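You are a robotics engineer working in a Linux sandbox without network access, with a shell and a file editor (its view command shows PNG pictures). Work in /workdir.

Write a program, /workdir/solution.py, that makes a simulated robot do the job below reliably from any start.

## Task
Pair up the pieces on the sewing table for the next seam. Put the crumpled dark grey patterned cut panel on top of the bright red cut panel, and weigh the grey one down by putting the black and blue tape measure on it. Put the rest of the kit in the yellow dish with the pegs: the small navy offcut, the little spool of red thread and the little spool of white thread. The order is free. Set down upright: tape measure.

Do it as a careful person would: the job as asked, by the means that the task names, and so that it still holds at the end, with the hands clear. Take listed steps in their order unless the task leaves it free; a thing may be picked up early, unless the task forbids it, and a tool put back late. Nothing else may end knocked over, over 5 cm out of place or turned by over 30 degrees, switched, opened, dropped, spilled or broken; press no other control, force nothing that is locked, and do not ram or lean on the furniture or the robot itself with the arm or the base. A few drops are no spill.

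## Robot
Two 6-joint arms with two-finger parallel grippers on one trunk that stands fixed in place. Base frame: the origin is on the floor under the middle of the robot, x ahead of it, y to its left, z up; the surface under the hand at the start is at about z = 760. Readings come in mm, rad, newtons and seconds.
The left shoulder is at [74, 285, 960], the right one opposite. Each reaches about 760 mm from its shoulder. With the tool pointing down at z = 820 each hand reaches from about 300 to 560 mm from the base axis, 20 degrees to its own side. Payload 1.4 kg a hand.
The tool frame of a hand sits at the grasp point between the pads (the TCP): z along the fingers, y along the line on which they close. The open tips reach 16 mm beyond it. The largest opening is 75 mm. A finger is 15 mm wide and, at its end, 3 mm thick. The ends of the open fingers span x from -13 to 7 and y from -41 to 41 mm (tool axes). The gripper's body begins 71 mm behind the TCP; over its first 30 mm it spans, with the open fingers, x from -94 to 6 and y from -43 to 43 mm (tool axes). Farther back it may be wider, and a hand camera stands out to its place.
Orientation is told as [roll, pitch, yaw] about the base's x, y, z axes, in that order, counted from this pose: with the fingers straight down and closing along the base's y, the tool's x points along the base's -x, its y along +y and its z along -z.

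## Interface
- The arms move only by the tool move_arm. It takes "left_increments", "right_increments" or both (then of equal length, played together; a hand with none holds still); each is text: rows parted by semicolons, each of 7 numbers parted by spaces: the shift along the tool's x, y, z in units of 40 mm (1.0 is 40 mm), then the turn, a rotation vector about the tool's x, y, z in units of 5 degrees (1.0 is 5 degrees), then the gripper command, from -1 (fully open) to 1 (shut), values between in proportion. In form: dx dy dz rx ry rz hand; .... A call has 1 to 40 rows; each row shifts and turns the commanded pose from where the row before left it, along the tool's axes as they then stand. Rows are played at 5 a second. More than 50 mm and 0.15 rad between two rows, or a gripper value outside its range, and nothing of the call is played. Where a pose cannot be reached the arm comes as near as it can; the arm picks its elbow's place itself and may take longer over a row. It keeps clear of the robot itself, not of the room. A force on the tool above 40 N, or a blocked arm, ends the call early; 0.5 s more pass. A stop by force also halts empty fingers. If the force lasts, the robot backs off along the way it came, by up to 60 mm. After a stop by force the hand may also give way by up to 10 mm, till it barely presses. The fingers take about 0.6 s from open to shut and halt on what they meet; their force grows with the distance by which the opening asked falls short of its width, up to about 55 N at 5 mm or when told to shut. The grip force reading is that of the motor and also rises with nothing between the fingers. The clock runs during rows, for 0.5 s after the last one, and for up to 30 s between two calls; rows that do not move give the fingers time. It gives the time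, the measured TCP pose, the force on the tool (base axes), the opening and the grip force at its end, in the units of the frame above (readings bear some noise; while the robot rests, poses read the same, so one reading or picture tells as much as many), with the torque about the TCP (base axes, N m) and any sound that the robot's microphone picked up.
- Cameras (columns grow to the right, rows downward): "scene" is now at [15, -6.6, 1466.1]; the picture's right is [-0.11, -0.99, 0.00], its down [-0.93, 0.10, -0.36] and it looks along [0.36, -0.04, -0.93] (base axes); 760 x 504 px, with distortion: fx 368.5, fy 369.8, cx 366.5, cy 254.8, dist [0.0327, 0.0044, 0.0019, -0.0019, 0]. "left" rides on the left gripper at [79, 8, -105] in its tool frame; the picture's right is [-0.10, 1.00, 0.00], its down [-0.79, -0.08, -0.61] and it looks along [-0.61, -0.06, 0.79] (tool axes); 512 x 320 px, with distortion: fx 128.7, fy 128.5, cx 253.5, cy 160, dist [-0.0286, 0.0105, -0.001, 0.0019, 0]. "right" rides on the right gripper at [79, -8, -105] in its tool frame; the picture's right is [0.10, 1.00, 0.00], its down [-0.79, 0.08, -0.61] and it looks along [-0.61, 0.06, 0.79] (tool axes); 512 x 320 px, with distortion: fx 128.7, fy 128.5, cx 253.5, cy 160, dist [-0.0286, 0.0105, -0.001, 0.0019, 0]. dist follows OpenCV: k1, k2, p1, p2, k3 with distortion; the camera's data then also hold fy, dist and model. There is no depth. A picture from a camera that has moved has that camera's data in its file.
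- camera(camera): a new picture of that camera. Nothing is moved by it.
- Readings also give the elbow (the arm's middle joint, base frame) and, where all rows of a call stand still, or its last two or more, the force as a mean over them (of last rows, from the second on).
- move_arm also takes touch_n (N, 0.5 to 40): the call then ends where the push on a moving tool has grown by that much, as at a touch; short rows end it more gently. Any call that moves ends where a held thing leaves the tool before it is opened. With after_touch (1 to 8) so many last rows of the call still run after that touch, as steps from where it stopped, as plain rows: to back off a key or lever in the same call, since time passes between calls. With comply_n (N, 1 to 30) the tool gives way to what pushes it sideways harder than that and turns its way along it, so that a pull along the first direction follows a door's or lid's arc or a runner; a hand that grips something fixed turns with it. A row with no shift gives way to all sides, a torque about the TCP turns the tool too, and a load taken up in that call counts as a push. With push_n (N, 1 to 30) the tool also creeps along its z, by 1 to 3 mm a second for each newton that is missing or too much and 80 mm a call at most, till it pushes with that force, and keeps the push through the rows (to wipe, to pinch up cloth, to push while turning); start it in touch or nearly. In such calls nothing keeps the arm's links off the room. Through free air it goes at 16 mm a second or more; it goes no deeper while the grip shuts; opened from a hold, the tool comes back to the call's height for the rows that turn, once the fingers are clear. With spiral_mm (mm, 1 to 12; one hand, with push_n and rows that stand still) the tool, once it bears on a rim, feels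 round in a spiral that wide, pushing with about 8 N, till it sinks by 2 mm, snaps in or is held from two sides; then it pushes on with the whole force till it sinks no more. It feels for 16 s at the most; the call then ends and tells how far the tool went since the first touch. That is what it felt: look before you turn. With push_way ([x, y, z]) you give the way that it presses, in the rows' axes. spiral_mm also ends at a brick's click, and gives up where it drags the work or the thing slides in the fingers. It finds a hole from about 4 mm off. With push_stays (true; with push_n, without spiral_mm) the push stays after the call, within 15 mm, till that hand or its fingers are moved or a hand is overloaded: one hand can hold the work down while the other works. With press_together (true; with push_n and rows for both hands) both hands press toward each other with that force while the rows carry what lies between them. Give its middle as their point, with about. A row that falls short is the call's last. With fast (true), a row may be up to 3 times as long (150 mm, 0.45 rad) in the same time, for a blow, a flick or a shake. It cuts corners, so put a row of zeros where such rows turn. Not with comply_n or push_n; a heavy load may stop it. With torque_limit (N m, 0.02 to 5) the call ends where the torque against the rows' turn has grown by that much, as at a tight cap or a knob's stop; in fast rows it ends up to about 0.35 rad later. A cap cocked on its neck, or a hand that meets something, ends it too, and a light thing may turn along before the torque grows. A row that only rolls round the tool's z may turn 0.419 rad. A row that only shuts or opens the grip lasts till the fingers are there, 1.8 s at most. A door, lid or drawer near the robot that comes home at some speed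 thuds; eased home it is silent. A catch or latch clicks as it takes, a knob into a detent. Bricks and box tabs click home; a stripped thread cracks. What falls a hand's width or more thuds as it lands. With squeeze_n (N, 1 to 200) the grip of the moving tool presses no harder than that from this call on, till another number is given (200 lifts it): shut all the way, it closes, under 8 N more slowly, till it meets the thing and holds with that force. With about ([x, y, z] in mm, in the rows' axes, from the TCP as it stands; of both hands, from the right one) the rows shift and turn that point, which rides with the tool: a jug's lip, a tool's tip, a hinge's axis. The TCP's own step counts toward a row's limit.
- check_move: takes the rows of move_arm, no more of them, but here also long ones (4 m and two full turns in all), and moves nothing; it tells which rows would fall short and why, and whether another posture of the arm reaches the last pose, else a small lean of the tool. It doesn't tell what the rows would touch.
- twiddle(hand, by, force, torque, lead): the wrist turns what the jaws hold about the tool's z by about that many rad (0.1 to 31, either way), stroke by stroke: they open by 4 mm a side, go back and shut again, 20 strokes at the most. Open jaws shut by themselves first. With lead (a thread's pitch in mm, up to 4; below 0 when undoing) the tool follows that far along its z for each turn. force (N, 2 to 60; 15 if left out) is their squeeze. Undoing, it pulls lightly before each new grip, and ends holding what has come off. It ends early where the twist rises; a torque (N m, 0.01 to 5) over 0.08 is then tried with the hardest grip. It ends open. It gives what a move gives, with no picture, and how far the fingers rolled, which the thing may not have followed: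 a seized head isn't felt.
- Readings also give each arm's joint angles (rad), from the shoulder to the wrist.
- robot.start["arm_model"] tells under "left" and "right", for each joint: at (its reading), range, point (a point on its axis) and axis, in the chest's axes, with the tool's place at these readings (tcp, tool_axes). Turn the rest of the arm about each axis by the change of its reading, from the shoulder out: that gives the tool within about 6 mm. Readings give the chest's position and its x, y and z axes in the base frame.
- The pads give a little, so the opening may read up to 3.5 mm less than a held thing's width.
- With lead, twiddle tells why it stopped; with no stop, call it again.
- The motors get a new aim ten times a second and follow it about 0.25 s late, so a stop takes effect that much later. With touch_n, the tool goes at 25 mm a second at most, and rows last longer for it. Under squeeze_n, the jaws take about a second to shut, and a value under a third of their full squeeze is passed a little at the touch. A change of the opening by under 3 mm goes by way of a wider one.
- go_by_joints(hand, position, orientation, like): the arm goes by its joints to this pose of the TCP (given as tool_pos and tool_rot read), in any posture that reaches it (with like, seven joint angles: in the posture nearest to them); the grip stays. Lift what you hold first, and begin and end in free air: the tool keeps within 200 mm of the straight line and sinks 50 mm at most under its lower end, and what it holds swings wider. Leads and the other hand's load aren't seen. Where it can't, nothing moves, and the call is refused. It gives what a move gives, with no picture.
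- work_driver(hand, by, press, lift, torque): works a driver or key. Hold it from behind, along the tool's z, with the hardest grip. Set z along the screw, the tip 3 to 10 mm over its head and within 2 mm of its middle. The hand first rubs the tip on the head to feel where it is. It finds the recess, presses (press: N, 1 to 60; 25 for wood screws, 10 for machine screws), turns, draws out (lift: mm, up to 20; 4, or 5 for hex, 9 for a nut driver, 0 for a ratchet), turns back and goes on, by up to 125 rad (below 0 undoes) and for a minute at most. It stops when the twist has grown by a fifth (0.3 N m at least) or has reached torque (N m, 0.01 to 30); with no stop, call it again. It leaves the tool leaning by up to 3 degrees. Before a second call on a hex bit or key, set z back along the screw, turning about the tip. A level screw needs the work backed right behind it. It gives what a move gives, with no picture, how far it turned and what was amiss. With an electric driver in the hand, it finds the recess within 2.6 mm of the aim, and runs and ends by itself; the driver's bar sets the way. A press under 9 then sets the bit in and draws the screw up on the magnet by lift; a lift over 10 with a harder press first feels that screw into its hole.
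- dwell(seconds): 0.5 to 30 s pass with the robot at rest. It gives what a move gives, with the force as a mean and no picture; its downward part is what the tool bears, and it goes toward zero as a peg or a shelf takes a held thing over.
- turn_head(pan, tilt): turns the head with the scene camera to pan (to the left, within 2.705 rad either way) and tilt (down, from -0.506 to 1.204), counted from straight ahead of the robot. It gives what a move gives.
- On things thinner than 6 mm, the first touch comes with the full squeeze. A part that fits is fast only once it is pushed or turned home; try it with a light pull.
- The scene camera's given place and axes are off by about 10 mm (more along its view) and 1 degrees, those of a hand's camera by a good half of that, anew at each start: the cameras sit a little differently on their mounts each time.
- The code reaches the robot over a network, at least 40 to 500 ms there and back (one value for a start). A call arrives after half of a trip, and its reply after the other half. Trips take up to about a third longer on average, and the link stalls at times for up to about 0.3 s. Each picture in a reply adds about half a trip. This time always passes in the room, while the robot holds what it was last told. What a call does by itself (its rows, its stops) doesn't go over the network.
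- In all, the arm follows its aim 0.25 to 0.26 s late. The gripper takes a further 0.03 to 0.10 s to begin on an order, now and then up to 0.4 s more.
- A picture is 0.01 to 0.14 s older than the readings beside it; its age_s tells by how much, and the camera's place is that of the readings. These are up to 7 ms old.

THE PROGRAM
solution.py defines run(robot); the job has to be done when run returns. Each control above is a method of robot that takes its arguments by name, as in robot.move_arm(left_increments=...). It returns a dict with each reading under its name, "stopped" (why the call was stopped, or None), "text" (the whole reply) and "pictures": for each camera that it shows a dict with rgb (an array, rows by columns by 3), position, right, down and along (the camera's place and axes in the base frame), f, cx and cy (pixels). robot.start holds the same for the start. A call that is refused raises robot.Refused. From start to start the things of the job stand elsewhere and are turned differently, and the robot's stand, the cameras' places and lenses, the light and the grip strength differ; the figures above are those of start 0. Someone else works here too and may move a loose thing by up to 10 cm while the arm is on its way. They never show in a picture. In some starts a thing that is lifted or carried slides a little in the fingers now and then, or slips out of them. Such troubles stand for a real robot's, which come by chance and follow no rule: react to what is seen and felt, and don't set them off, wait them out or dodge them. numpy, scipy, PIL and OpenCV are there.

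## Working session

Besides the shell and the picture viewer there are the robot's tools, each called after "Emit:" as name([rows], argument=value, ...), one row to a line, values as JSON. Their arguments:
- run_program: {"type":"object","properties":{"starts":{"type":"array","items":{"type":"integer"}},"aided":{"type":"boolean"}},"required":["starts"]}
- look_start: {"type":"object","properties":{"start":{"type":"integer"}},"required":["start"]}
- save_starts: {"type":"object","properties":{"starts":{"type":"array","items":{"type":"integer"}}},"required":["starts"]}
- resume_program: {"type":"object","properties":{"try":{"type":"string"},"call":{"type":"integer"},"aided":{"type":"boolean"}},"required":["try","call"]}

Start 0 reads:
clock: 0.0
left_tool_pos: [271.1, 20.4, 977.8]
left_tool_rot: [-0.009, 0.001, -0.006]
left_wrist_force: [-0.6, -0.3, -0.1]
left_wrist_torque: [-0.02, -0.01, -0.01]
left_gripper_width: 74.9
left_gripper_force: 0.1
left_joint angles: [0.829, 0.412, 0.0, 1.335, 1.389, 1.564, 0.824]
left_elbow: [145.1, 207.1, 1202.0]
right_tool_pos: [310.9, -243.8, 976.0]
right_tool_rot: [-0.002, 0.0, 0.0]
right_wrist_force: [-0.2, 0.2, -1.0]
right_wrist_torque: [-0.01, 0.01, 0.03]
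right_gripper_width: 74.9
right_gripper_force: 0.1
right_joint angles: [0.19, 0.106, 0.0, 1.73, 1.306, 1.573, 0.19]
right_elbow: [106.9, -291.0, 1223.0]
chest position: [-0.2, 0.0, 960.0]
chest axes: [[1.0, -0.0002, 0.0], [0.0002, 1.0, 0.0], [0.0, 0.0, 1.0]]
head pan, tilt: [-0.106, 1.201]
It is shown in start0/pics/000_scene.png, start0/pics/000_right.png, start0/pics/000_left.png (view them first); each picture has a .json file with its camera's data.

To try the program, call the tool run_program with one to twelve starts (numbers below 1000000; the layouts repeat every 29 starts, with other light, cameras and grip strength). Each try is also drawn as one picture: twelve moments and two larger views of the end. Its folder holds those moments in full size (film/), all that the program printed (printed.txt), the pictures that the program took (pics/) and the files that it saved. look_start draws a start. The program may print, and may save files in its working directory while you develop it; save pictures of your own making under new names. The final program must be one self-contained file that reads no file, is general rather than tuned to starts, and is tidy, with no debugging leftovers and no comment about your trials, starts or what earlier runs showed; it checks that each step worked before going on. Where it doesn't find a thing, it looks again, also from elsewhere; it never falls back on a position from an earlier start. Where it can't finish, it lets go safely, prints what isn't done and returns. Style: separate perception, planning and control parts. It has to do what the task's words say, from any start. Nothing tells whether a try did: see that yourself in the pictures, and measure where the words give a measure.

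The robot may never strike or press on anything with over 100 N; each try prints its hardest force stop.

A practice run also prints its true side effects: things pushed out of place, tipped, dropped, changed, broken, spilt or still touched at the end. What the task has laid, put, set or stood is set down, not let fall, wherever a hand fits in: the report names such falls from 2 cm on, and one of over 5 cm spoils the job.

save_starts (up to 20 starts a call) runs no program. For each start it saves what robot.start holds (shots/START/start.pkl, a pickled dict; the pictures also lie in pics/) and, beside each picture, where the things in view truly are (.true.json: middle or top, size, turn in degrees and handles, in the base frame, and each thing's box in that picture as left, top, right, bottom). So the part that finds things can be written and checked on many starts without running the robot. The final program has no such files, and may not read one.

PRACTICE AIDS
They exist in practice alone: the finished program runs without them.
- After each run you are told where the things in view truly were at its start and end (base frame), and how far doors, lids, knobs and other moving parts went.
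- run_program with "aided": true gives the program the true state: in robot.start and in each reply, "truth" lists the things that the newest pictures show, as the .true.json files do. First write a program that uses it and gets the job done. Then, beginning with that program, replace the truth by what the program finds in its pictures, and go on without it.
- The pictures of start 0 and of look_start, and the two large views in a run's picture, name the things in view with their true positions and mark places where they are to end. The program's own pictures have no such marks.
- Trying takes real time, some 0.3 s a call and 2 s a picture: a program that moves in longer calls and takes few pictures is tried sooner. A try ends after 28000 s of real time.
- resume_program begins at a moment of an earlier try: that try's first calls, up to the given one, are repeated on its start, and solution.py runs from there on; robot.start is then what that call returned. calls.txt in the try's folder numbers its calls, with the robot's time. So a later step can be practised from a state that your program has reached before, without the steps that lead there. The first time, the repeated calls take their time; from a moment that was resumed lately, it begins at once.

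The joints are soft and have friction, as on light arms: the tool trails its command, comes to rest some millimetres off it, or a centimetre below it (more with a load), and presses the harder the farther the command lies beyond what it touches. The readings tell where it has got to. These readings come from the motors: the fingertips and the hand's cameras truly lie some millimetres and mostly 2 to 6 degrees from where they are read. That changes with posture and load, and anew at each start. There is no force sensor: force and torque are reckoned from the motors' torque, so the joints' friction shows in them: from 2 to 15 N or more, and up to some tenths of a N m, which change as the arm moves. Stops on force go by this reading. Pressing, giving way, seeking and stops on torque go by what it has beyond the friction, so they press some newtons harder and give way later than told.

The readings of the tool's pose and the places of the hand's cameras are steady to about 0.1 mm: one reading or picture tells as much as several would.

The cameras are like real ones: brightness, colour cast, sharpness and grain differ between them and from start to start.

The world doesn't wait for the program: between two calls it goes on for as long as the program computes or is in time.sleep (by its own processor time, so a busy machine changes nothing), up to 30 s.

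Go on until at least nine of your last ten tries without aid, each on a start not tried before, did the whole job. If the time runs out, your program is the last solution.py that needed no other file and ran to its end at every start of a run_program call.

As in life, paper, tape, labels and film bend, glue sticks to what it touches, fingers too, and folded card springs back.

```bash
cd /workdir; ls -laR . | head -50; cat start0/pics/*.json; nproc; python3 -V; pip list 2>/dev/null
```

```text
.:
total 16
drwxr-xr-x  4 agent agent 4096 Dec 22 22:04 .
drwxr-xr-x 22 root  root  4096 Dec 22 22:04 ..
drwxr-xr-x  2 agent agent 4096 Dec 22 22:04 pics
drwxr-xr-x  3 agent agent 4096 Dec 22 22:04 start0

./pics:
total 8
drwxr-xr-x 2 agent agent 4096 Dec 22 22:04 .
drwxr-xr-x 4 agent agent 4096 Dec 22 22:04 ..

./start0:
total 12
drwxr-xr-x 3 agent agent 4096 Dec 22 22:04 .
drwxr-xr-x 4 agent agent 4096 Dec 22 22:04 ..
drwxr-xr-x 2 agent agent 4096 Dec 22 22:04 pics

./start0/pics:
total 1044
drwxr-xr-x 2 agent agent   4096 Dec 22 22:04 .
drwxr-xr-x 3 agent agent   4096 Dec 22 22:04 ..
-rw-r--r-- 1 agent agent    275 Jan  1  1970 000_left.json
-rw-r--r-- 1 agent agent 258906 Jan  1  1970 000_left.png
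-rw-r--r-- 1 agent agent    274 Jan  1  1970 000_right.json
-rw-r--r-- 1 agent agent 256729 Jan  1  1970 000_right.png
-rw-r--r-- 1 agent agent    272 Jan  1  1970 000_scene.json
-rw-r--r-- 1 agent agent 527312 Jan  1  1970 000_scene.png
{"position": [192.2, 28.3, 1081.7], "right": [0.1027, 0.9947, -0.0077], "down": [0.7877, -0.0766, 0.6113], "along": [0.6074, -0.0689, -0.7914], "f": 128.7, "cx": 253.5, "cy": 160.0, "fy": 128.5, "dist": [-0.0286, 0.0105, -0.001, 0.0019, 0], "model": "radial", "age_s": 0.092}{"position": [231.7, -251.6, 1081.0], "right": [-0.0967, 0.9954, -0.0004], "down": [0.787, 0.0767, 0.6122], "along": [0.6094, 0.0589, -0.7907], "f": 128.7, "cx": 253.5, "cy": 160.0, "fy": 128.5, "dist": [-0.0286, 0.0105, -0.001, 0.0019, 0], "model": "radial", "age_s": 0.08}{"position": [15.0, -6.6, 1466.1], "right": [-0.1063, -0.9943, 0.0], "down": [-0.9268, 0.0991, -0.3624], "along": [0.3603, -0.0385, -0.932], "f": 368.5, "cx": 366.5, "cy": 254.8, "fy": 369.8, "dist": [0.0327, 0.0044, 0.0019, -0.0019, 0], "model": "radial", "age_s": 0.074}2
Python 3.13.15
```

View /workdir/start0/pics/000_scene.png

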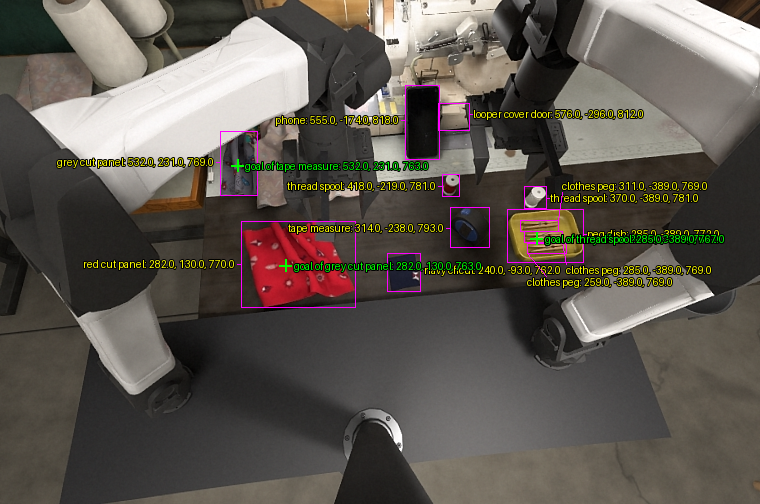

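View /workdir/start0/pics/000_right.png

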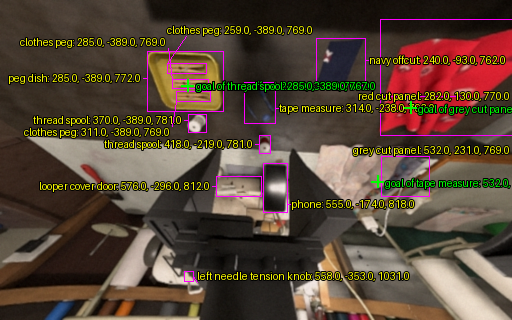

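View /workdir/start0/pics/000_left.png

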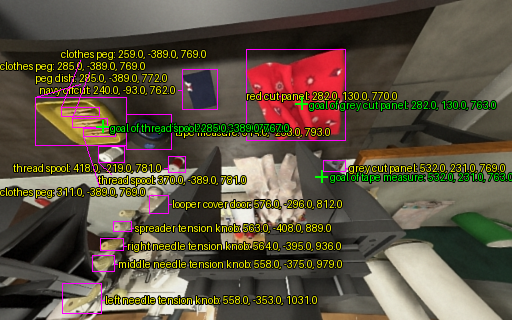

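Emit:
save_starts(starts=[0,1,2,3,4,5,6,7,8,9,10,11,12,13,14,15,16,17,18,19])

```text
shots/0: start.pkl, pics/000_scene.true.json, pics/000_right.true.json, pics/000_left.true.json
shots/1: start.pkl, pics/000_scene.true.json, pics/000_right.true.json, pics/000_left.true.json
shots/2: start.pkl, pics/000_scene.true.json, pics/000_right.true.json, pics/000_left.true.json
shots/3: start.pkl, pics/000_scene.true.json, pics/000_right.true.json, pics/000_left.true.json
shots/4: start.pkl, pics/000_scene.true.json, pics/000_right.true.json, pics/000_left.true.json
shots/5: start.pkl, pics/000_scene.true.json, pics/000_right.true.json, pics/000_left.true.json
shots/6: start.pkl, pics/000_scene.true.json, pics/000_right.true.json, pics/000_left.true.json
shots/7: start.pkl, pics/000_scene.true.json, pics/000_right.true.json, pics/000_left.true.json
shots/8: start.pkl, pics/000_scene.true.json, pics/000_right.true.json, pics/000_left.true.json
shots/9: start.pkl, pics/000_scene.true.json, pics/000_right.true.json, pics/000_left.true.json
shots/10: start.pkl, pics/000_scene.true.json, pics/000_right.true.json, pics/000_left.true.json
shots/11: start.pkl, pics/000_scene.true.json, pics/000_right.true.json, pics/000_left.true.json
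shots/12: start.pkl, pics/000_scene.true.json, pics/000_right.true.json, pics/000_left.true.json
shots/13: start.pkl, pics/000_scene.true.json, pics/000_right.true.json, pics/000_left.true.json
shots/14: start.pkl, pics/000_scene.true.json, pics/000_right.true.json, pics/000_left.true.json
shots/15: start.pkl, pics/000_scene.true.json, pics/000_right.true.json, pics/000_left.true.json
shots/16: start.pkl, pics/000_scene.true.json, pics/000_right.true.json, pics/000_left.true.json
shots/17: start.pkl, pics/000_scene.true.json, pics/000_right.true.json, pics/000_left.true.json
shots/18: start.pkl, pics/000_scene.true.json, pics/000_right.true.json, pics/000_left.true.json
shots/19: start.pkl, pics/000_scene.true.json, pics/000_right.true.json, pics/000_left.true.json
```

```bash
cd /workdir; ls -R shots/0; cat shots/0/pics/000_scene.true.json; python3 -c "
import pickle
s=pickle.load(open('shots/0/start.pkl','rb'))
for k,v in s.items():
    if k=='pictures':
        for c,p in v.items(): print(c,{a:(b if a!='rgb' else b.shape) for a,b in p.items()})
    else: print(k,repr(v))
import cv2,scipy,numpy;print(cv2.__version__,scipy.__version__,numpy.__version__)
"; free -g; python3 -c "import torch"; python3 -c "import sklearn"; python3 -c "import matplotlib"; which gcc
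```

```text
shots/0:
pics
start.pkl

shots/0/pics:
000_left.json
000_left.png
000_left.true.json
000_right.json
000_right.png
000_right.true.json
000_scene.json
000_scene.png
000_scene.true.json
{"time_s": 0.0, "things": [{"name": "grey cut panel", "centre": [532.0, 231.0, 769.0], "corners": [[615.0, 265.0, 761.0], [455.0, 282.0, 760.0], [450.0, 180.0, 760.0], [603.0, 184.0, 760.0]], "top_z": 787.0, "own_corners": [[455.0, 282.0, 760.0], [450.0, 180.0, 760.0], [603.0, 184.0, 760.0], [615.0, 265.0, 761.0]], "lies_open": 0.59, "box": [220, 131, 257, 195]}, {"name": "red cut panel", "centre": [282.0, 130.0, 770.0], "corners": [[373.0, 79.0, 761.0], [359.0, 231.0, 764.0], [194.0, 183.0, 771.0], [213.0, 7.0, 760.0]], "top_z": 794.0, "own_corners": [[197.0, 183.0, 760.0], [213.0, 7.0, 760.0], [373.0, 79.0, 761.0], [366.0, 212.0, 760.0]], "lies_open": 0.55, "box": [241, 221, 355, 307]}, {"name": "tape measure", "centre": [314.0, -238.0, 793.0], "size": [72.0, 32.0, 67.0], "yaw": 39.0, "tilt": 1, "foot_top_z": [760.0, 827.0], "box": [450, 207, 489, 247]}, {"name": "navy offcut", "centre": [240.0, -93.0, 762.0], "corners": [[277.0, -123.0, 760.0], [271.0, -65.0, 767.0], [202.0, -64.0, 760.0], [208.0, -123.0, 762.0]], "top_z": 767.0, "own_corners": [[202.0, -64.0, 760.0], [208.0, -123.0, 762.0], [277.0, -123.0, 760.0], [271.0, -65.0, 767.0]], "lies_open": 1.0, "box": [387, 253, 420, 291]}, {"name": "peg dish", "centre": [285.0, -389.0, 772.0], "size": [130.0, 100.0, 25.0], "yaw": -90.0, "tilt": 0, "foot_top_z": [760.0, 785.0], "box": [507, 209, 583, 262]}, {"name": "thread spool", "centre": [418.0, -219.0, 781.0], "size": [28.0, 28.0, 43.0], "yaw": 118.0, "tilt": 0, "foot_top_z": [760.0, 803.0], "box": [442, 174, 459, 196]}, {"name": "thread spool", "centre": [370.0, -389.0, 781.0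], "size": [28.0, 28.0, 43.0], "yaw": -26.0, "tilt": 0, "foot_top_z": [760.0, 803.0], "box": [524, 186, 546, 208]}, {"name": "clothes peg", "centre": [311.0, -389.0, 769.0], "size": [72.0, 12.0, 10.0], "yaw": -90.0, "tilt": 0, "foot_top_z": [764.0, 774.0], "box": [520, 220, 558, 231]}, {"name": "clothes peg", "centre": [285.0, -389.0, 769.0], "size": [72.0, 12.0, 10.0], "yaw": -90.0, "tilt": 0, "foot_top_z": [764.0, 774.0], "box": [524, 231, 562, 242]}, {"name": "clothes peg", "centre": [259.0, -389.0, 769.0], "size": [72.0, 12.0, 10.0], "yaw": -90.0, "tilt": 0, "foot_top_z": [764.0, 774.0], "box": [527, 243, 566, 253]}, {"name": "left needle tension knob", "centre": [558.0, -353.0, 1031.0], "handles": [[550.0, -351.0, 1035.0]], "moves": "turns", "axis": [0.86, -0.2, -0.46], "pivot": [571.0, -356.0, 1023.0], "now": 90.0, "shut_open": [0.0, 180.0]}, {"name": "middle needle tension knob", "centre": [558.0, -375.0, 979.0], "handles": [[550.0, -373.0, 983.0]], "moves": "turns", "axis": [0.86, -0.2, -0.46], "pivot": [571.0, -378.0, 972.0], "now": 90.0, "shut_open": [0.0, 180.0]}, {"name": "right needle tension knob", "centre": [564.0, -395.0, 936.0], "handles": [[555.0, -393.0, 941.0]], "moves": "turns", "axis": [0.86, -0.2, -0.46], "pivot": [579.0, -398.0, 928.0], "now": 90.0, "shut_open": [0.0, 180.0]}, {"name": "phone", "centre": [555.0, -174.0, 818.0], "size": [72.0, 10.0, 149.0], "yaw": 90.0, "tilt": 137, "foot_top_z": [760.0, 877.0], "box": [405, 85, 439, 159]}, {"name": "spreader tension knob", "centre": [563.0, -408.0, 889.0], "handles": [[555.0, -406.0, 893.0]], "moves": "turns", "axis": [0.86, -0.2, -0.46], "pivot": [576.0, -411.0, 882.0], "now": 90.0, "shut_open": [0.0, 180.0]}, {"name": "looper cover door", "centre": [576.0, -296.0, 812.0], "handles": [[565.0, -322.0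, 817.0]], "moves": "turns", "axis": [0.0, -1.0, 0.0], "pivot": [574.0, -300.0, 772.0], "now": -0.0, "shut_open": [0.0, 80.0], "box": [438, 103, 469, 130]}]}stopped None
text 'clock: 0.0\nleft_tool_pos: [271.1, 20.4, 977.8]\nleft_tool_rot: [-0.009, 0.001, -0.006]\nleft_wrist_force: [-0.6, -0.3, -0.1]\nleft_wrist_torque: [-0.02, -0.01, -0.01]\nleft_gripper_width: 74.9\nleft_gripper_force: 0.1\nleft_joint angles: [0.829, 0.412, 0.0, 1.335, 1.389, 1.564, 0.824]\nleft_elbow: [145.1, 207.1, 1202.0]\nright_tool_pos: [310.9, -243.8, 976.0]\nright_tool_rot: [-0.002, 0.0, 0.0]\nright_wrist_force: [-0.2, 0.2, -1.0]\nright_wrist_torque: [-0.01, 0.01, 0.03]\nright_gripper_width: 74.9\nright_gripper_force: 0.1\nright_joint angles: [0.19, 0.106, 0.0, 1.73, 1.306, 1.573, 0.19]\nright_elbow: [106.9, -291.0, 1223.0]\nchest position: [-0.2, 0.0, 960.0]\nchest axes: [[1.0, -0.0002, 0.0], [0.0002, 1.0, 0.0], [0.0, 0.0, 1.0]]\nhead pan, tilt: [-0.106, 1.201]'
clock 0.0
left_tool_pos [271.1, 20.4, 977.8]
left_tool_rot [-0.009, 0.001, -0.006]
left_wrist_force [-0.6, -0.3, -0.1]
left_wrist_torque [-0.02, -0.01, -0.01]
left_gripper_width 74.9
left_gripper_force 0.1
left_joint angles [0.829, 0.412, 0.0, 1.335, 1.389, 1.564, 0.824]
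left_elbow [145.1, 207.1, 1202.0]
right_tool_pos [310.9, -243.8, 976.0]
right_tool_rot [-0.002, 0.0, 0.0]
right_wrist_force [-0.2, 0.2, -1.0]
right_wrist_torque [-0.01, 0.01, 0.03]
right_gripper_width 74.9
right_gripper_force 0.1
right_joint angles [0.19, 0.106, 0.0, 1.73, 1.306, 1.573, 0.19]
right_elbow [106.9, -291.0, 1223.0]
chest position [-0.2, 0.0, 960.0]
chest axes [[1.0, -0.0002, 0.0], [0.0002, 1.0, 0.0], [0.0, 0.0, 1.0]]
head pan, tilt [-0.106, 1.201]
scene {'position': array([  15. ,   -6.6, 1466.1]), 'right': array([-0.1063, -0.9943,  0.    ]), 'down': array([-0.9268,  0.0991, -0.3624]), 'along': array([ 0.3603, -0.0385, -0.932 ]), 'f': 368.5, 'cx': 366.5, 'cy': 254.8, 'fy': 369.8, 'dist': array([ 0.0327,  0.0044,  0.0019, -0.0019,  0.    ]), 'model': 'radial', 'age_s': 0.074, 'rgb': (504, 760, 3)}
right {'position': array([ 231.7, -251.6, 1081. ]), 'right': array([-9.670e-02,  9.954e-01, -4.000e-04]), 'down': array([0.787 , 0.0767, 0.6122]), 'along': array([ 0.6094,  0.0589, -0.7907]), 'f': 128.7, 'cx': 253.5, 'cy': 160.0, 'fy': 128.5, 'dist': array([-0.0286,  0.0105, -0.001 ,  0.0019,  0.    ]), 'model': 'radial', 'age_s': 0.08, 'rgb': (320, 512, 3)}
left {'position': array([ 192.2,   28.3, 1081.7]), 'right': array([ 0.1027,  0.9947, -0.0077]), 'down': array([ 0.7877, -0.0766,  0.6113]), 'along': array([ 0.6074, -0.0689, -0.7914]), 'f': 128.7, 'cx': 253.5, 'cy': 160.0, 'fy': 128.5, 'dist': array([-0.0286,  0.0105, -0.001 ,  0.0019,  0.    ]), 'model': 'radial', 'age_s': 0.092, 'rgb': (320, 512, 3)}
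arm_model {'left': {'at': [0.82851, 0.41207, 0.0, 1.33535, 1.38946, 1.56399, 0.82414], 'range': [[-2.58309, 3.01942], [-1.53589, 2.05949], [0.0, 0.0], [0.03491, 3.05433], [-1.53589, 1.53589], [0.03491, 3.10669], [-2.05949, 2.05949]], 'point': [[60.0, 300.0, -40.9], [73.5, 285.2, 0.0], [73.5, 285.2, 0.0], [145.0, 207.3, 241.9], [315.1, 21.8, 257.9], [342.1, -7.5, 184.1], [315.3, 21.3, 148.6]], 'axis': [[0.0, 0.0, -1.0], [0.7369, 0.676, 0.0], [0.0, 0.0, 0.0], [0.7369, 0.676, 0.0], [0.7369, 0.676, 0.0], [0.676, -0.7369, 0.0047], [0.0019, 0.0081, 1.0]], 'slides': [False, False, False, False, False, False, False], 'tcp': [271.1, 20.4, 17.7], 'tool_axes': [[-1.0, 0.0044, 0.0018], [0.0044, 1.0, -0.0081], [-0.0019, -0.0081, -1.0]]}, 'right': {'at': [0.18954, 0.10629, 0.0, 1.7291, 1.30638, 1.57219, 0.18954], 'range': [[-2.58309, 3.01942], [-1.53589, 2.05949], [0.0, 0.0], [0.03491, 3.05433], [-1.53589, 1.53589], [0.03491, 3.10669], [-2.05949, 2.05949]], 'point': [[60.0, -300.0, -40.9], [79.6, -296.2, 0.0], [79.6, -296.2, 0.0], [107.2, -290.9, 262.5], [354.8, -243.4, 256.3], [393.6, -236.0, 182.3], [354.8, -243.5, 147.0]], 'axis': [[0.0, 0.0, 1.0], [-0.1885, 0.9821, 0.0], [0.0, 0.0, 0.0], [-0.1885, 0.9821, 0.0], [-0.1885, 0.9821, 0.0], [-0.9821, -0.1885, 0.0002], [0.0001, -0.0014, -1.0]], 'slides': [False, False, False, False, False, False, False], 'tcp': [310.8, -243.6, 16.0], 'tool_axes': [[-1.0, 0.0, -0.0001], [0.0, 1.0, -0.0014], [0.0001, -0.0014, -1.0]]}}
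4.12.0 1.16.1 2.3.5
               total        used        free      shared  buff/cache   available
Mem:               3           0           3           0           0           3
Swap:              0           0           0Traceback (most recent call last):
  File "<string>", line 1, in <module>
    import torch
ModuleNotFoundError: No module named 'torch'
Traceback (most recent call last):
  File "<string>", line 1, in <module>
    import sklearn
ModuleNotFoundError: No module named 'sklearn'
Traceback (most recent call last):
  File "<string>", line 1, in <module>
    import matplotlib
ModuleNotFoundError: No module named 'matplotlib'
which: no gcc in (/usr/local/sbin:/usr/local/bin:/usr/sbin:/usr/bin:/sbin:/bin)
```

```bash
cd /workdir; mkdir -p dev view; cat > dev/mont.py <<'E'
import sys,cv2,numpy as np
def mont(ims,cols,labels=None):
    h=max(i.shape[0] for i in ims);w=max(i.shape[1] for i in ims)
    rows=(len(ims)+cols-1)//cols
    out=np.zeros((rows*h,cols*w,3),np.uint8)
    for k,i in enumerate(ims):
        r,c=divmod(k,cols)
        out[r*h:r*h+i.shape[0],c*w:c*w+i.shape[1]]=i
        if labels: cv2.putText(out,str(labels[k]),(c*w+4,r*h+16),0,0.55,(0,255,255),2)
    return out
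E
python3 -c "
import sys;sys.path.insert(0,'dev')
from mont import *
import json,pickle
for j in range(4):
    r=range(j*6,min(20,j*6+6))
    cv2.imwrite(f'view/m{j}.png',mont([cv2.imread(f'shots/{i}/pics/000_scene.png')[:400] for i in r],2,list(r)))
for i in range(20):
    s=pickle.load(open(f'shots/{i}/start.pkl','rb'))
    print(i,s['left_tool_pos'],s['right_tool_pos'],s['head pan, tilt'],s['chest position'],s['pictures']['scene']['position'])
    T={}
    for c in ['scene','left','right']:
        for t in json.load(open(f'shots/{i}/pics/000_{c}.true.json'))['things']:
            T[(t['name'],tuple(t['centre']))]=t
    for (n,c),t in T.items():
        if 'knob' in n or 'clothes' in n: continue
        print('    ',n,c,t.get('size',''),t.get('yaw',''),t.get('tilt',''),t.get('top_z',''),t.get('lies_open',''),t.get('foot_top_z',''))
"
```

```text
0 [271.1, 20.4, 977.8] [310.9, -243.8, 976.0] [-0.106, 1.201] [-0.2, 0.0, 960.0] [  15.    -6.6 1466.1]
     grey cut panel (532.0, 231.0, 769.0)    787.0 0.59 
     red cut panel (282.0, 130.0, 770.0)    794.0 0.55 
     tape measure (314.0, -238.0, 793.0) [72.0, 32.0, 67.0] 39.0 1   [760.0, 827.0]
     navy offcut (240.0, -93.0, 762.0)    767.0 1.0 
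     peg dish (285.0, -389.0, 772.0) [130.0, 100.0, 25.0] -90.0 0   [760.0, 785.0]
     thread spool (418.0, -219.0, 781.0) [28.0, 28.0, 43.0] 118.0 0   [760.0, 803.0]
     thread spool (370.0, -389.0, 781.0) [28.0, 28.0, 43.0] -26.0 0   [760.0, 803.0]
     phone (555.0, -174.0, 818.0) [72.0, 10.0, 149.0] 90.0 137   [760.0, 877.0]
     looper cover door (576.0, -296.0, 812.0)      
1 [273.4, 18.4, 977.7] [318.8, -232.4, 1008.5] [-0.243, 1.183] [0.0, -0.0, 960.0] [  15.   -15.2 1467.1]
     grey cut panel (582.0, 181.0, 769.0)    787.0 0.59 
     red cut panel (332.0, 80.0, 770.0)    794.0 0.55 
     tape measure (459.0, -171.0, 793.0) [72.0, 32.0, 67.0] -79.0 1   [760.0, 827.0]
     navy offcut (290.0, -143.0, 762.0)    767.0 1.0 
     peg dish (296.0, -280.0, 772.0) [130.0, 100.0, 25.0] -90.0 0   [760.0, 785.0]
     thread spool (478.0, -340.0, 781.0) [28.0, 28.0, 43.0] -19.0 0   [760.0, 803.0]
     thread spool (497.0, -285.0, 781.0) [28.0, 28.0, 43.0] 131.0 0   [760.0, 803.0]
     phone (605.0, -224.0, 818.0) [72.0, 10.0, 149.0] 90.0 137   [760.0, 877.0]
     oil filler lid (686.0, -285.0, 1058.0)      
     looper cover door (626.0, -346.0, 812.0)      
2 [273.0, 4.0, 1000.5] [281.9, -275.9, 1002.3] [-0.255, 1.152] [-0.1, -0.0, 960.2] [  17.4  -16.5 1469.2]
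     grey cut panel (582.0, 181.0, 769.0)    787.0 0.59 
     red cut panel (332.0, 80.0, 770.0)    794.0 0.55 
     tape measure (345.0, -215.0, 793.0) [72.0, 32.0, 67.0] -93.0 1   [760.0, 827.0]
     navy offcut (290.0, -143.0, 762.0)    767.0 1.0 
     peg dish (335.0, -336.0, 772.0) [130.0, 100.0, 25.0] -90.0 0   [760.0, 785.0]
     thread spool (489.0, -206.0, 781.0) [28.0, 28.0, 43.0] 98.0 0   [760.0, 803.0]
     thread spool (397.0, -495.0, 781.0) [28.0, 28.0, 43.0] -179.0 0   [760.0, 803.0]
     phone (605.0, -224.0, 818.0) [72.0, 10.0, 149.0] 90.0 137   [760.0, 877.0]
     looper cover door (626.0, -346.0, 812.0)      
3 [268.5, 45.4, 1004.4] [339.7, -344.6, 976.5] [-0.103, 1.031] [-0.0, -0.0, 960.0] [  29.    -7.8 1477.7]
     grey cut panel (632.0, 131.0, 769.0)    787.0 0.59 
     red cut panel (382.0, 30.0, 770.0)    794.0 0.55 
     tape measure (473.0, -198.0, 793.0) [72.0, 32.0, 67.0] 78.0 1   [760.0, 827.0]
     navy offcut (340.0, -193.0, 762.0)    767.0 1.0 
     peg dish (348.0, -330.0, 772.0) [130.0, 100.0, 25.0] -90.0 0   [760.0, 785.0]
     thread spool (467.0, -313.0, 781.0) [28.0, 28.0, 43.0] 29.0 0   [760.0, 803.0]
     thread spool (535.0, -307.0, 781.0) [28.0, 28.0, 43.0] 26.0 0   [760.0, 803.0]
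     phone (655.0, -274.0, 818.0) [72.0, 10.0, 149.0] 90.0 137   [760.0, 877.0]
     folded steel cover (643.0, -378.0, 764.0) [123.0, 45.0, 8.0] -90.0 0   [760.0, 768.0]
4 [271.2, -35.8, 978.4] [261.2, -294.6, 975.5] [-0.255, 1.018] [0.0, 0.0, 959.9] [  29.6  -19.7 1476. ]
     grey cut panel (582.0, 181.0, 769.0)    787.0 0.59 
     red cut panel (332.0, 80.0, 770.0)    794.0 0.55 
     tape measure (326.0, -327.0, 793.0) [72.0, 32.0, 67.0] -163.0 1   [760.0, 827.0]
     navy offcut (290.0, -143.0, 762.0)    767.0 1.0 
     peg dish (335.0, -459.0, 772.0) [130.0, 100.0, 25.0] -90.0 0   [760.0, 785.0]
     thread spool (446.0, -435.0, 781.0) [28.0, 28.0, 43.0] 51.0 0   [760.0, 803.0]
     thread spool (400.0, -563.0, 781.0) [28.0, 28.0, 43.0] 18.0 0   [760.0, 803.0]
     phone (605.0, -224.0, 818.0) [72.0, 10.0, 149.0] 90.0 137   [760.0, 877.0]
     folded steel cover (593.0, -328.0, 764.0) [123.0, 45.0, 8.0] -90.0 0   [760.0, 768.0]
5 [269.5, 33.2, 999.0] [309.7, -245.3, 976.1] [-0.318, 1.201] [0.2, -0.0, 960.0] [  12.3  -19.2 1466.1]
     grey cut panel (632.0, 231.0, 769.0)    787.0 0.59 
     red cut panel (382.0, 130.0, 770.0)    794.0 0.55 
     tape measure (508.0, -85.0, 793.0) [72.0, 32.0, 67.0] -173.0 1   [760.0, 827.0]
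     navy offcut (340.0, -93.0, 762.0)    767.0 1.0 
     peg dish (385.0, -273.0, 772.0) [130.0, 100.0, 25.0] -90.0 0   [760.0, 785.0]
     thread spool (515.0, -273.0, 781.0) [28.0, 28.0, 43.0] 158.0 0   [760.0, 803.0]
     thread spool (490.0, -459.0, 781.0) [28.0, 28.0, 43.0] -134.0 0   [760.0, 803.0]
     phone (655.0, -174.0, 818.0) [72.0, 10.0, 149.0] 90.0 137   [760.0, 877.0]
     folded steel cover (643.0, -278.0, 764.0) [123.0, 45.0, 8.0] -90.0 0   [760.0, 768.0]
6 [276.2, -15.9, 978.4] [277.6, -311.4, 975.8] [-0.058, 1.18] [0.0, 0.1, 960.1] [  16.9   -3.6 1467.4]
     grey cut panel (532.0, 231.0, 769.0)    787.0 0.59 
     red cut panel (282.0, 130.0, 770.0)    794.0 0.55 
     tape measure (250.0, -283.0, 793.0) [72.0, 32.0, 67.0] 98.0 1   [760.0, 827.0]
     navy offcut (240.0, -93.0, 762.0)    767.0 1.0 
     peg dish (285.0, -415.0, 772.0) [130.0, 100.0, 25.0] -90.0 0   [760.0, 785.0]
     thread spool (416.0, -512.0, 781.0) [28.0, 28.0, 43.0] -46.0 0   [760.0, 803.0]
     thread spool (403.0, -426.0, 781.0) [28.0, 28.0, 43.0] 155.0 0   [760.0, 803.0]
     looper cover door (576.0, -296.0, 812.0)      
7 [271.8, 0.3, 978.2] [287.2, -385.2, 975.3] [-0.475, 1.068] [-0.0, 0.1, 959.8] [  18.5  -33.1 1475. ]
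     grey cut panel (582.0, 181.0, 769.0)    787.0 0.59 
     red cut panel (332.0, 80.0, 770.0)    794.0 0.55 
     tape measure (452.0, -235.0, 793.0) [72.0, 32.0, 67.0] -116.0 1   [760.0, 827.0]
     navy offcut (290.0, -143.0, 762.0)    767.0 1.0 
     peg dish (335.0, -444.0, 772.0) [130.0, 100.0, 25.0] -90.0 0   [760.0, 785.0]
     thread spool (471.0, -376.0, 781.0) [28.0, 28.0, 43.0] 74.0 0   [760.0, 803.0]
     thread spool (407.0, -636.0, 781.0) [28.0, 28.0, 43.0] 147.0 0   [760.0, 803.0]
     looper cover door (626.0, -346.0, 812.0)      
8 [271.8, -33.2, 978.7] [268.3, -288.2, 975.6] [-0.536, 1.051] [0.0, 0.0, 959.9] [  17.5  -37.7 1476.2]
     grey cut panel (582.0, 181.0, 769.0)    787.0 0.59 
     red cut panel (332.0, 80.0, 770.0)    794.0 0.55 
     tape measure (481.0, -357.0, 793.0) [72.0, 32.0, 67.0] 93.0 1   [760.0, 827.0]
     navy offcut (290.0, -143.0, 762.0)    767.0 1.0 
     peg dish (335.0, -436.0, 772.0) [130.0, 100.0, 25.0] -90.0 0   [760.0, 785.0]
     thread spool (484.0, -445.0, 781.0) [28.0, 28.0, 43.0] 176.0 0   [760.0, 803.0]
     thread spool (457.0, -541.0, 781.0) [28.0, 28.0, 43.0] -80.0 0   [760.0, 803.0]
     phone (605.0, -224.0, 818.0) [72.0, 10.0, 149.0] 90.0 137   [760.0, 877.0]
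     folded steel cover (593.0, -328.0, 764.0) [123.0, 45.0, 8.0] -90.0 0   [760.0, 768.0]
9 [271.9, -11.4, 978.5] [269.6, -287.4, 975.8] [-0.508, 1.009] [0.1, -0.1, 960.1] [  21.4  -37.5 1479.3]
     grey cut panel (682.0, 81.0, 769.0)    787.0 0.59 
     red cut panel (432.0, -20.0, 770.0)    794.0 0.55 
     tape measure (545.0, -281.0, 793.0) [72.0, 32.0, 67.0] -127.0 1   [760.0, 827.0]
     navy offcut (390.0, -243.0, 762.0)    767.0 1.0 
     peg dish (394.0, -380.0, 772.0) [130.0, 100.0, 25.0] -90.0 0   [760.0, 785.0]
     thread spool (536.0, -374.0, 781.0) [28.0, 28.0, 43.0] 45.0 0   [760.0, 803.0]
     thread spool (588.0, -361.0, 781.0) [28.0, 28.0, 43.0] -68.0 0   [760.0, 803.0]
10 [272.2, 33.1, 977.8] [329.7, -216.4, 976.2] [-0.18, 0.977] [0.1, -0.1, 960.0] [  32.2  -14.1 1481.8]
     grey cut panel (682.0, 181.0, 769.0)    787.0 0.59 
     red cut panel (432.0, 80.0, 770.0)    794.0 0.55 
     tape measure (501.0, -161.0, 793.0) [72.0, 32.0, 67.0] -15.0 1   [760.0, 827.0]
     navy offcut (390.0, -143.0, 762.0)    767.0 1.0 
     peg dish (435.0, -263.0, 772.0) [130.0, 100.0, 25.0] -90.0 0   [760.0, 785.0]
     thread spool (595.0, -155.0, 781.0) [28.0, 28.0, 43.0] -116.0 0   [760.0, 803.0]
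     thread spool (589.0, -464.0, 781.0) [28.0, 28.0, 43.0] 124.0 0   [760.0, 803.0]
     phone (705.0, -224.0, 818.0) [72.0, 10.0, 149.0] 90.0 137   [760.0, 877.0]
     folded steel cover (693.0, -328.0, 764.0) [123.0, 45.0, 8.0] -90.0 0   [760.0, 768.0]
     looper cover door (726.0, -346.0, 812.0)      
11 [269.2, 49.8, 977.0] [358.2, -225.7, 976.4] [-0.003, 0.939] [-0.0, -0.0, 960.0] [ 3.620e+01 -3.000e-01  1.485e+03]
     grey cut panel (582.0, 231.0, 769.0)    787.0 0.59 
     red cut panel (332.0, 130.0, 770.0)    794.0 0.55 
     tape measure (337.0, -188.0, 793.0) [72.0, 32.0, 67.0] 171.0 1   [760.0, 827.0]
     navy offcut (290.0, -93.0, 762.0)    767.0 1.0 
     peg dish (335.0, -312.0, 772.0) [130.0, 100.0, 25.0] -90.0 0   [760.0, 785.0]
     thread spool (495.0, -252.0, 781.0) [28.0, 28.0, 43.0] 170.0 0   [760.0, 803.0]
     thread spool (436.0, -364.0, 781.0) [28.0, 28.0, 43.0] 11.0 0   [760.0, 803.0]
     phone (605.0, -174.0, 818.0) [72.0, 10.0, 149.0] 90.0 137   [760.0, 877.0]
     looper cover door (626.0, -296.0, 812.0)      
     folded steel cover (593.0, -278.0, 764.0) [123.0, 45.0, 8.0] -90.0 0   [760.0, 768.0]
12 [273.5, 4.9, 977.6] [301.2, -305.9, 1015.8] [-0.049, 1.058] [-0.1, -0.1, 959.7] [  27.4   -3.5 1475.8]
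     grey cut panel (532.0, 181.0, 769.0)    787.0 0.59 
     red cut panel (282.0, 80.0, 770.0)    794.0 0.55 
     tape measure (413.0, -151.0, 793.0) [72.0, 32.0, 67.0] 176.0 1   [760.0, 827.0]
     navy offcut (240.0, -143.0, 762.0)    767.0 1.0 
     peg dish (285.0, -354.0, 772.0) [130.0, 100.0, 25.0] -90.0 0   [760.0, 785.0]
     thread spool (316.0, -210.0, 781.0) [28.0, 28.0, 43.0] -54.0 0   [760.0, 803.0]
     thread spool (437.0, -424.0, 781.0) [28.0, 28.0, 43.0] -32.0 0   [760.0, 803.0]
     phone (555.0, -224.0, 818.0) [72.0, 10.0, 149.0] 90.0 137   [760.0, 877.0]
     oil filler lid (636.0, -285.0, 1058.0)      
13 [272.6, 26.6, 977.1] [317.4, -288.4, 976.3] [-0.36, 1.155] [-0.2, -0.1, 959.9] [  15.1  -22.9 1468.9]
     grey cut panel (582.0, 181.0, 769.0)    787.0 0.59 
     red cut panel (332.0, 80.0, 770.0)    794.0 0.55 
     tape measure (498.0, -187.0, 793.0) [72.0, 32.0, 67.0] 97.0 1   [760.0, 827.0]
     navy offcut (290.0, -143.0, 762.0)    767.0 1.0 
     peg dish (335.0, -412.0, 772.0) [130.0, 100.0, 25.0] -90.0 0   [760.0, 785.0]
     thread spool (345.0, -318.0, 781.0) [28.0, 28.0, 43.0] 103.0 0   [760.0, 803.0]
     thread spool (443.0, -453.0, 781.0) [28.0, 28.0, 43.0] 138.0 0   [760.0, 803.0]
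     phone (605.0, -224.0, 818.0) [72.0, 10.0, 149.0] 90.0 137   [760.0, 877.0]
     looper cover door (626.0, -346.0, 812.0)      
14 [271.7, -9.7, 978.2] [318.8, -314.7, 1026.1] [-0.335, 1.051] [-0.0, 0.0, 960.0] [  23.7  -24.4 1476.2]
     grey cut panel (582.0, 181.0, 769.0)    787.0 0.59 
     red cut panel (332.0, 80.0, 770.0)    794.0 0.55 
     tape measure (432.0, -185.0, 793.0) [72.0, 32.0, 67.0] -132.0 1   [760.0, 827.0]
     navy offcut (290.0, -143.0, 762.0)    767.0 1.0 
     peg dish (335.0, -362.0, 772.0) [130.0, 100.0, 25.0] -90.0 0   [760.0, 785.0]
     thread spool (479.0, -368.0, 781.0) [28.0, 28.0, 43.0] -168.0 0   [760.0, 803.0]
     thread spool (447.0, -503.0, 781.0) [28.0, 28.0, 43.0] -75.0 0   [760.0, 803.0]
     phone (605.0, -224.0, 818.0) [72.0, 10.0, 149.0] 90.0 137   [760.0, 877.0]
15 [274.1, 13.6, 977.3] [280.3, -182.3, 1018.8] [0.047, 1.201] [-0.0, 0.2, 960.0] [  15.3    2.9 1466.1]
     grey cut panel (532.0, 231.0, 769.0)    787.0 0.59 
     red cut panel (282.0, 130.0, 770.0)    794.0 0.55 
     tape measure (419.0, -131.0, 793.0) [72.0, 32.0, 67.0] -105.0 1   [760.0, 827.0]
     navy offcut (240.0, -93.0, 762.0)    767.0 1.0 
     peg dish (285.0, -331.0, 772.0) [130.0, 100.0, 25.0] -90.0 0   [760.0, 785.0]
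     thread spool (317.0, -195.0, 781.0) [28.0, 28.0, 43.0] -66.0 0   [760.0, 803.0]
     thread spool (425.0, -417.0, 781.0) [28.0, 28.0, 43.0] -132.0 0   [760.0, 803.0]
     phone (555.0, -174.0, 818.0) [72.0, 10.0, 149.0] 90.0 137   [760.0, 877.0]
     oil filler lid (636.0, -235.0, 1058.0)      
     looper cover door (576.0, -296.0, 812.0)      
16 [272.3, 25.6, 977.2] [322.1, -228.8, 976.7] [-0.447, 1.134] [0.2, 0.0, 960.0] [  14.4  -28.9 1470.2]
     grey cut panel (682.0, 181.0, 769.0)    787.0 0.59 
     red cut panel (432.0, 80.0, 770.0)    794.0 0.55 
     tape measure (501.0, -232.0, 793.0) [72.0, 32.0, 67.0] 119.0 1   [760.0, 827.0]
     navy offcut (390.0, -143.0, 762.0)    767.0 1.0 
     peg dish (435.0, -357.0, 772.0) [130.0, 100.0, 25.0] -90.0 0   [760.0, 785.0]
     thread spool (595.0, -259.0, 781.0) [28.0, 28.0, 43.0] 101.0 0   [760.0, 803.0]
     thread spool (431.0, -456.0, 781.0) [28.0, 28.0, 43.0] 76.0 0   [760.0, 803.0]
     phone (705.0, -224.0, 818.0) [72.0, 10.0, 149.0] 90.0 137   [760.0, 877.0]
     folded steel cover (693.0, -328.0, 764.0) [123.0, 45.0, 8.0] -90.0 0   [760.0, 768.0]
17 [318.2, 329.4, 976.3] [271.2, -14.0, 976.7] [0.473, 1.054] [-0.0, 0.1, 959.9] [  19.5   33.5 1475.9]
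     grey cut panel (318.0, 504.0, 769.0)    787.0 0.59 
     red cut panel (214.0, 256.0, 770.0)    794.0 0.55 
     tape measure (514.0, 165.0, 793.0) [72.0, 32.0, 67.0] -76.0 1   [760.0, 827.0]
     navy offcut (342.0, 69.0, 762.0)    767.0 1.0 
     peg dish (538.0, -64.0, 772.0) [130.0, 100.0, 25.0] -45.0 0   [760.0, 785.0]
     thread spool (483.0, 87.0, 781.0) [28.0, 28.0, 43.0] 112.0 0   [760.0, 803.0]
     thread spool (626.0, -157.0, 781.0) [28.0, 28.0, 43.0] 102.0 0   [760.0, 803.0]
     pair of shorts (462.0, 442.0, 773.0)    801.0 0.67 
     phone connector (249.0, 533.0, 763.0) [12.0, 7.0, 22.0] -45.0 90   [760.0, 767.0]
     small printed cut panel (444.0, 525.0, 768.0)    791.0 0.6 
     needle bar (629.0, 344.0, 883.0)      
     presser foot (635.0, 351.0, 853.0)      
     phone (621.0, 235.0, 818.0) [72.0, 10.0, 149.0] 135.0 137   [760.0, 877.0]
18 [272.4, -3.4, 1000.6] [312.2, -298.1, 1010.5] [-0.183, 1.15] [-0.1, 0.1, 960.1] [  18.7  -12.  1469.3]
     grey cut panel (582.0, 181.0, 769.0)    787.0 0.59 
     red cut panel (332.0, 80.0, 770.0)    794.0 0.55 
     tape measure (385.0, -205.0, 793.0) [72.0, 32.0, 67.0] 63.0 1   [760.0, 827.0]
     navy offcut (290.0, -143.0, 762.0)    767.0 1.0 
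     peg dish (335.0, -337.0, 772.0) [130.0, 100.0, 25.0] -90.0 0   [760.0, 785.0]
     thread spool (458.0, -324.0, 781.0) [28.0, 28.0, 43.0] -64.0 0   [760.0, 803.0]
     thread spool (483.0, -436.0, 781.0) [28.0, 28.0, 43.0] 105.0 0   [760.0, 803.0]
     phone (605.0, -224.0, 818.0) [72.0, 10.0, 149.0] 90.0 137   [760.0, 877.0]
19 [271.7, -14.8, 979.1] [303.1, -381.9, 1020.5] [-0.304, 1.162] [0.2, 0.1, 960.1] [  15.6  -19.3 1468.4]
     grey cut panel (582.0, 131.0, 769.0)    787.0 0.59 
     red cut panel (332.0, 30.0, 770.0)    794.0 0.55 
     tape measure (414.0, -168.0, 793.0) [72.0, 32.0, 67.0] 75.0 1   [760.0, 827.0]
     navy offcut (290.0, -193.0, 762.0)    767.0 1.0 
     peg dish (335.0, -367.0, 772.0) [130.0, 100.0, 25.0] -90.0 0   [760.0, 785.0]
     thread spool (475.0, -425.0, 781.0) [28.0, 28.0, 43.0] -98.0 0   [760.0, 803.0]
     thread spool (460.0, -478.0, 781.0) [28.0, 28.0, 43.0] -172.0 0   [760.0, 803.0]
     phone (605.0, -274.0, 818.0) [72.0, 10.0, 149.0] 90.0 137   [760.0, 877.0]
```

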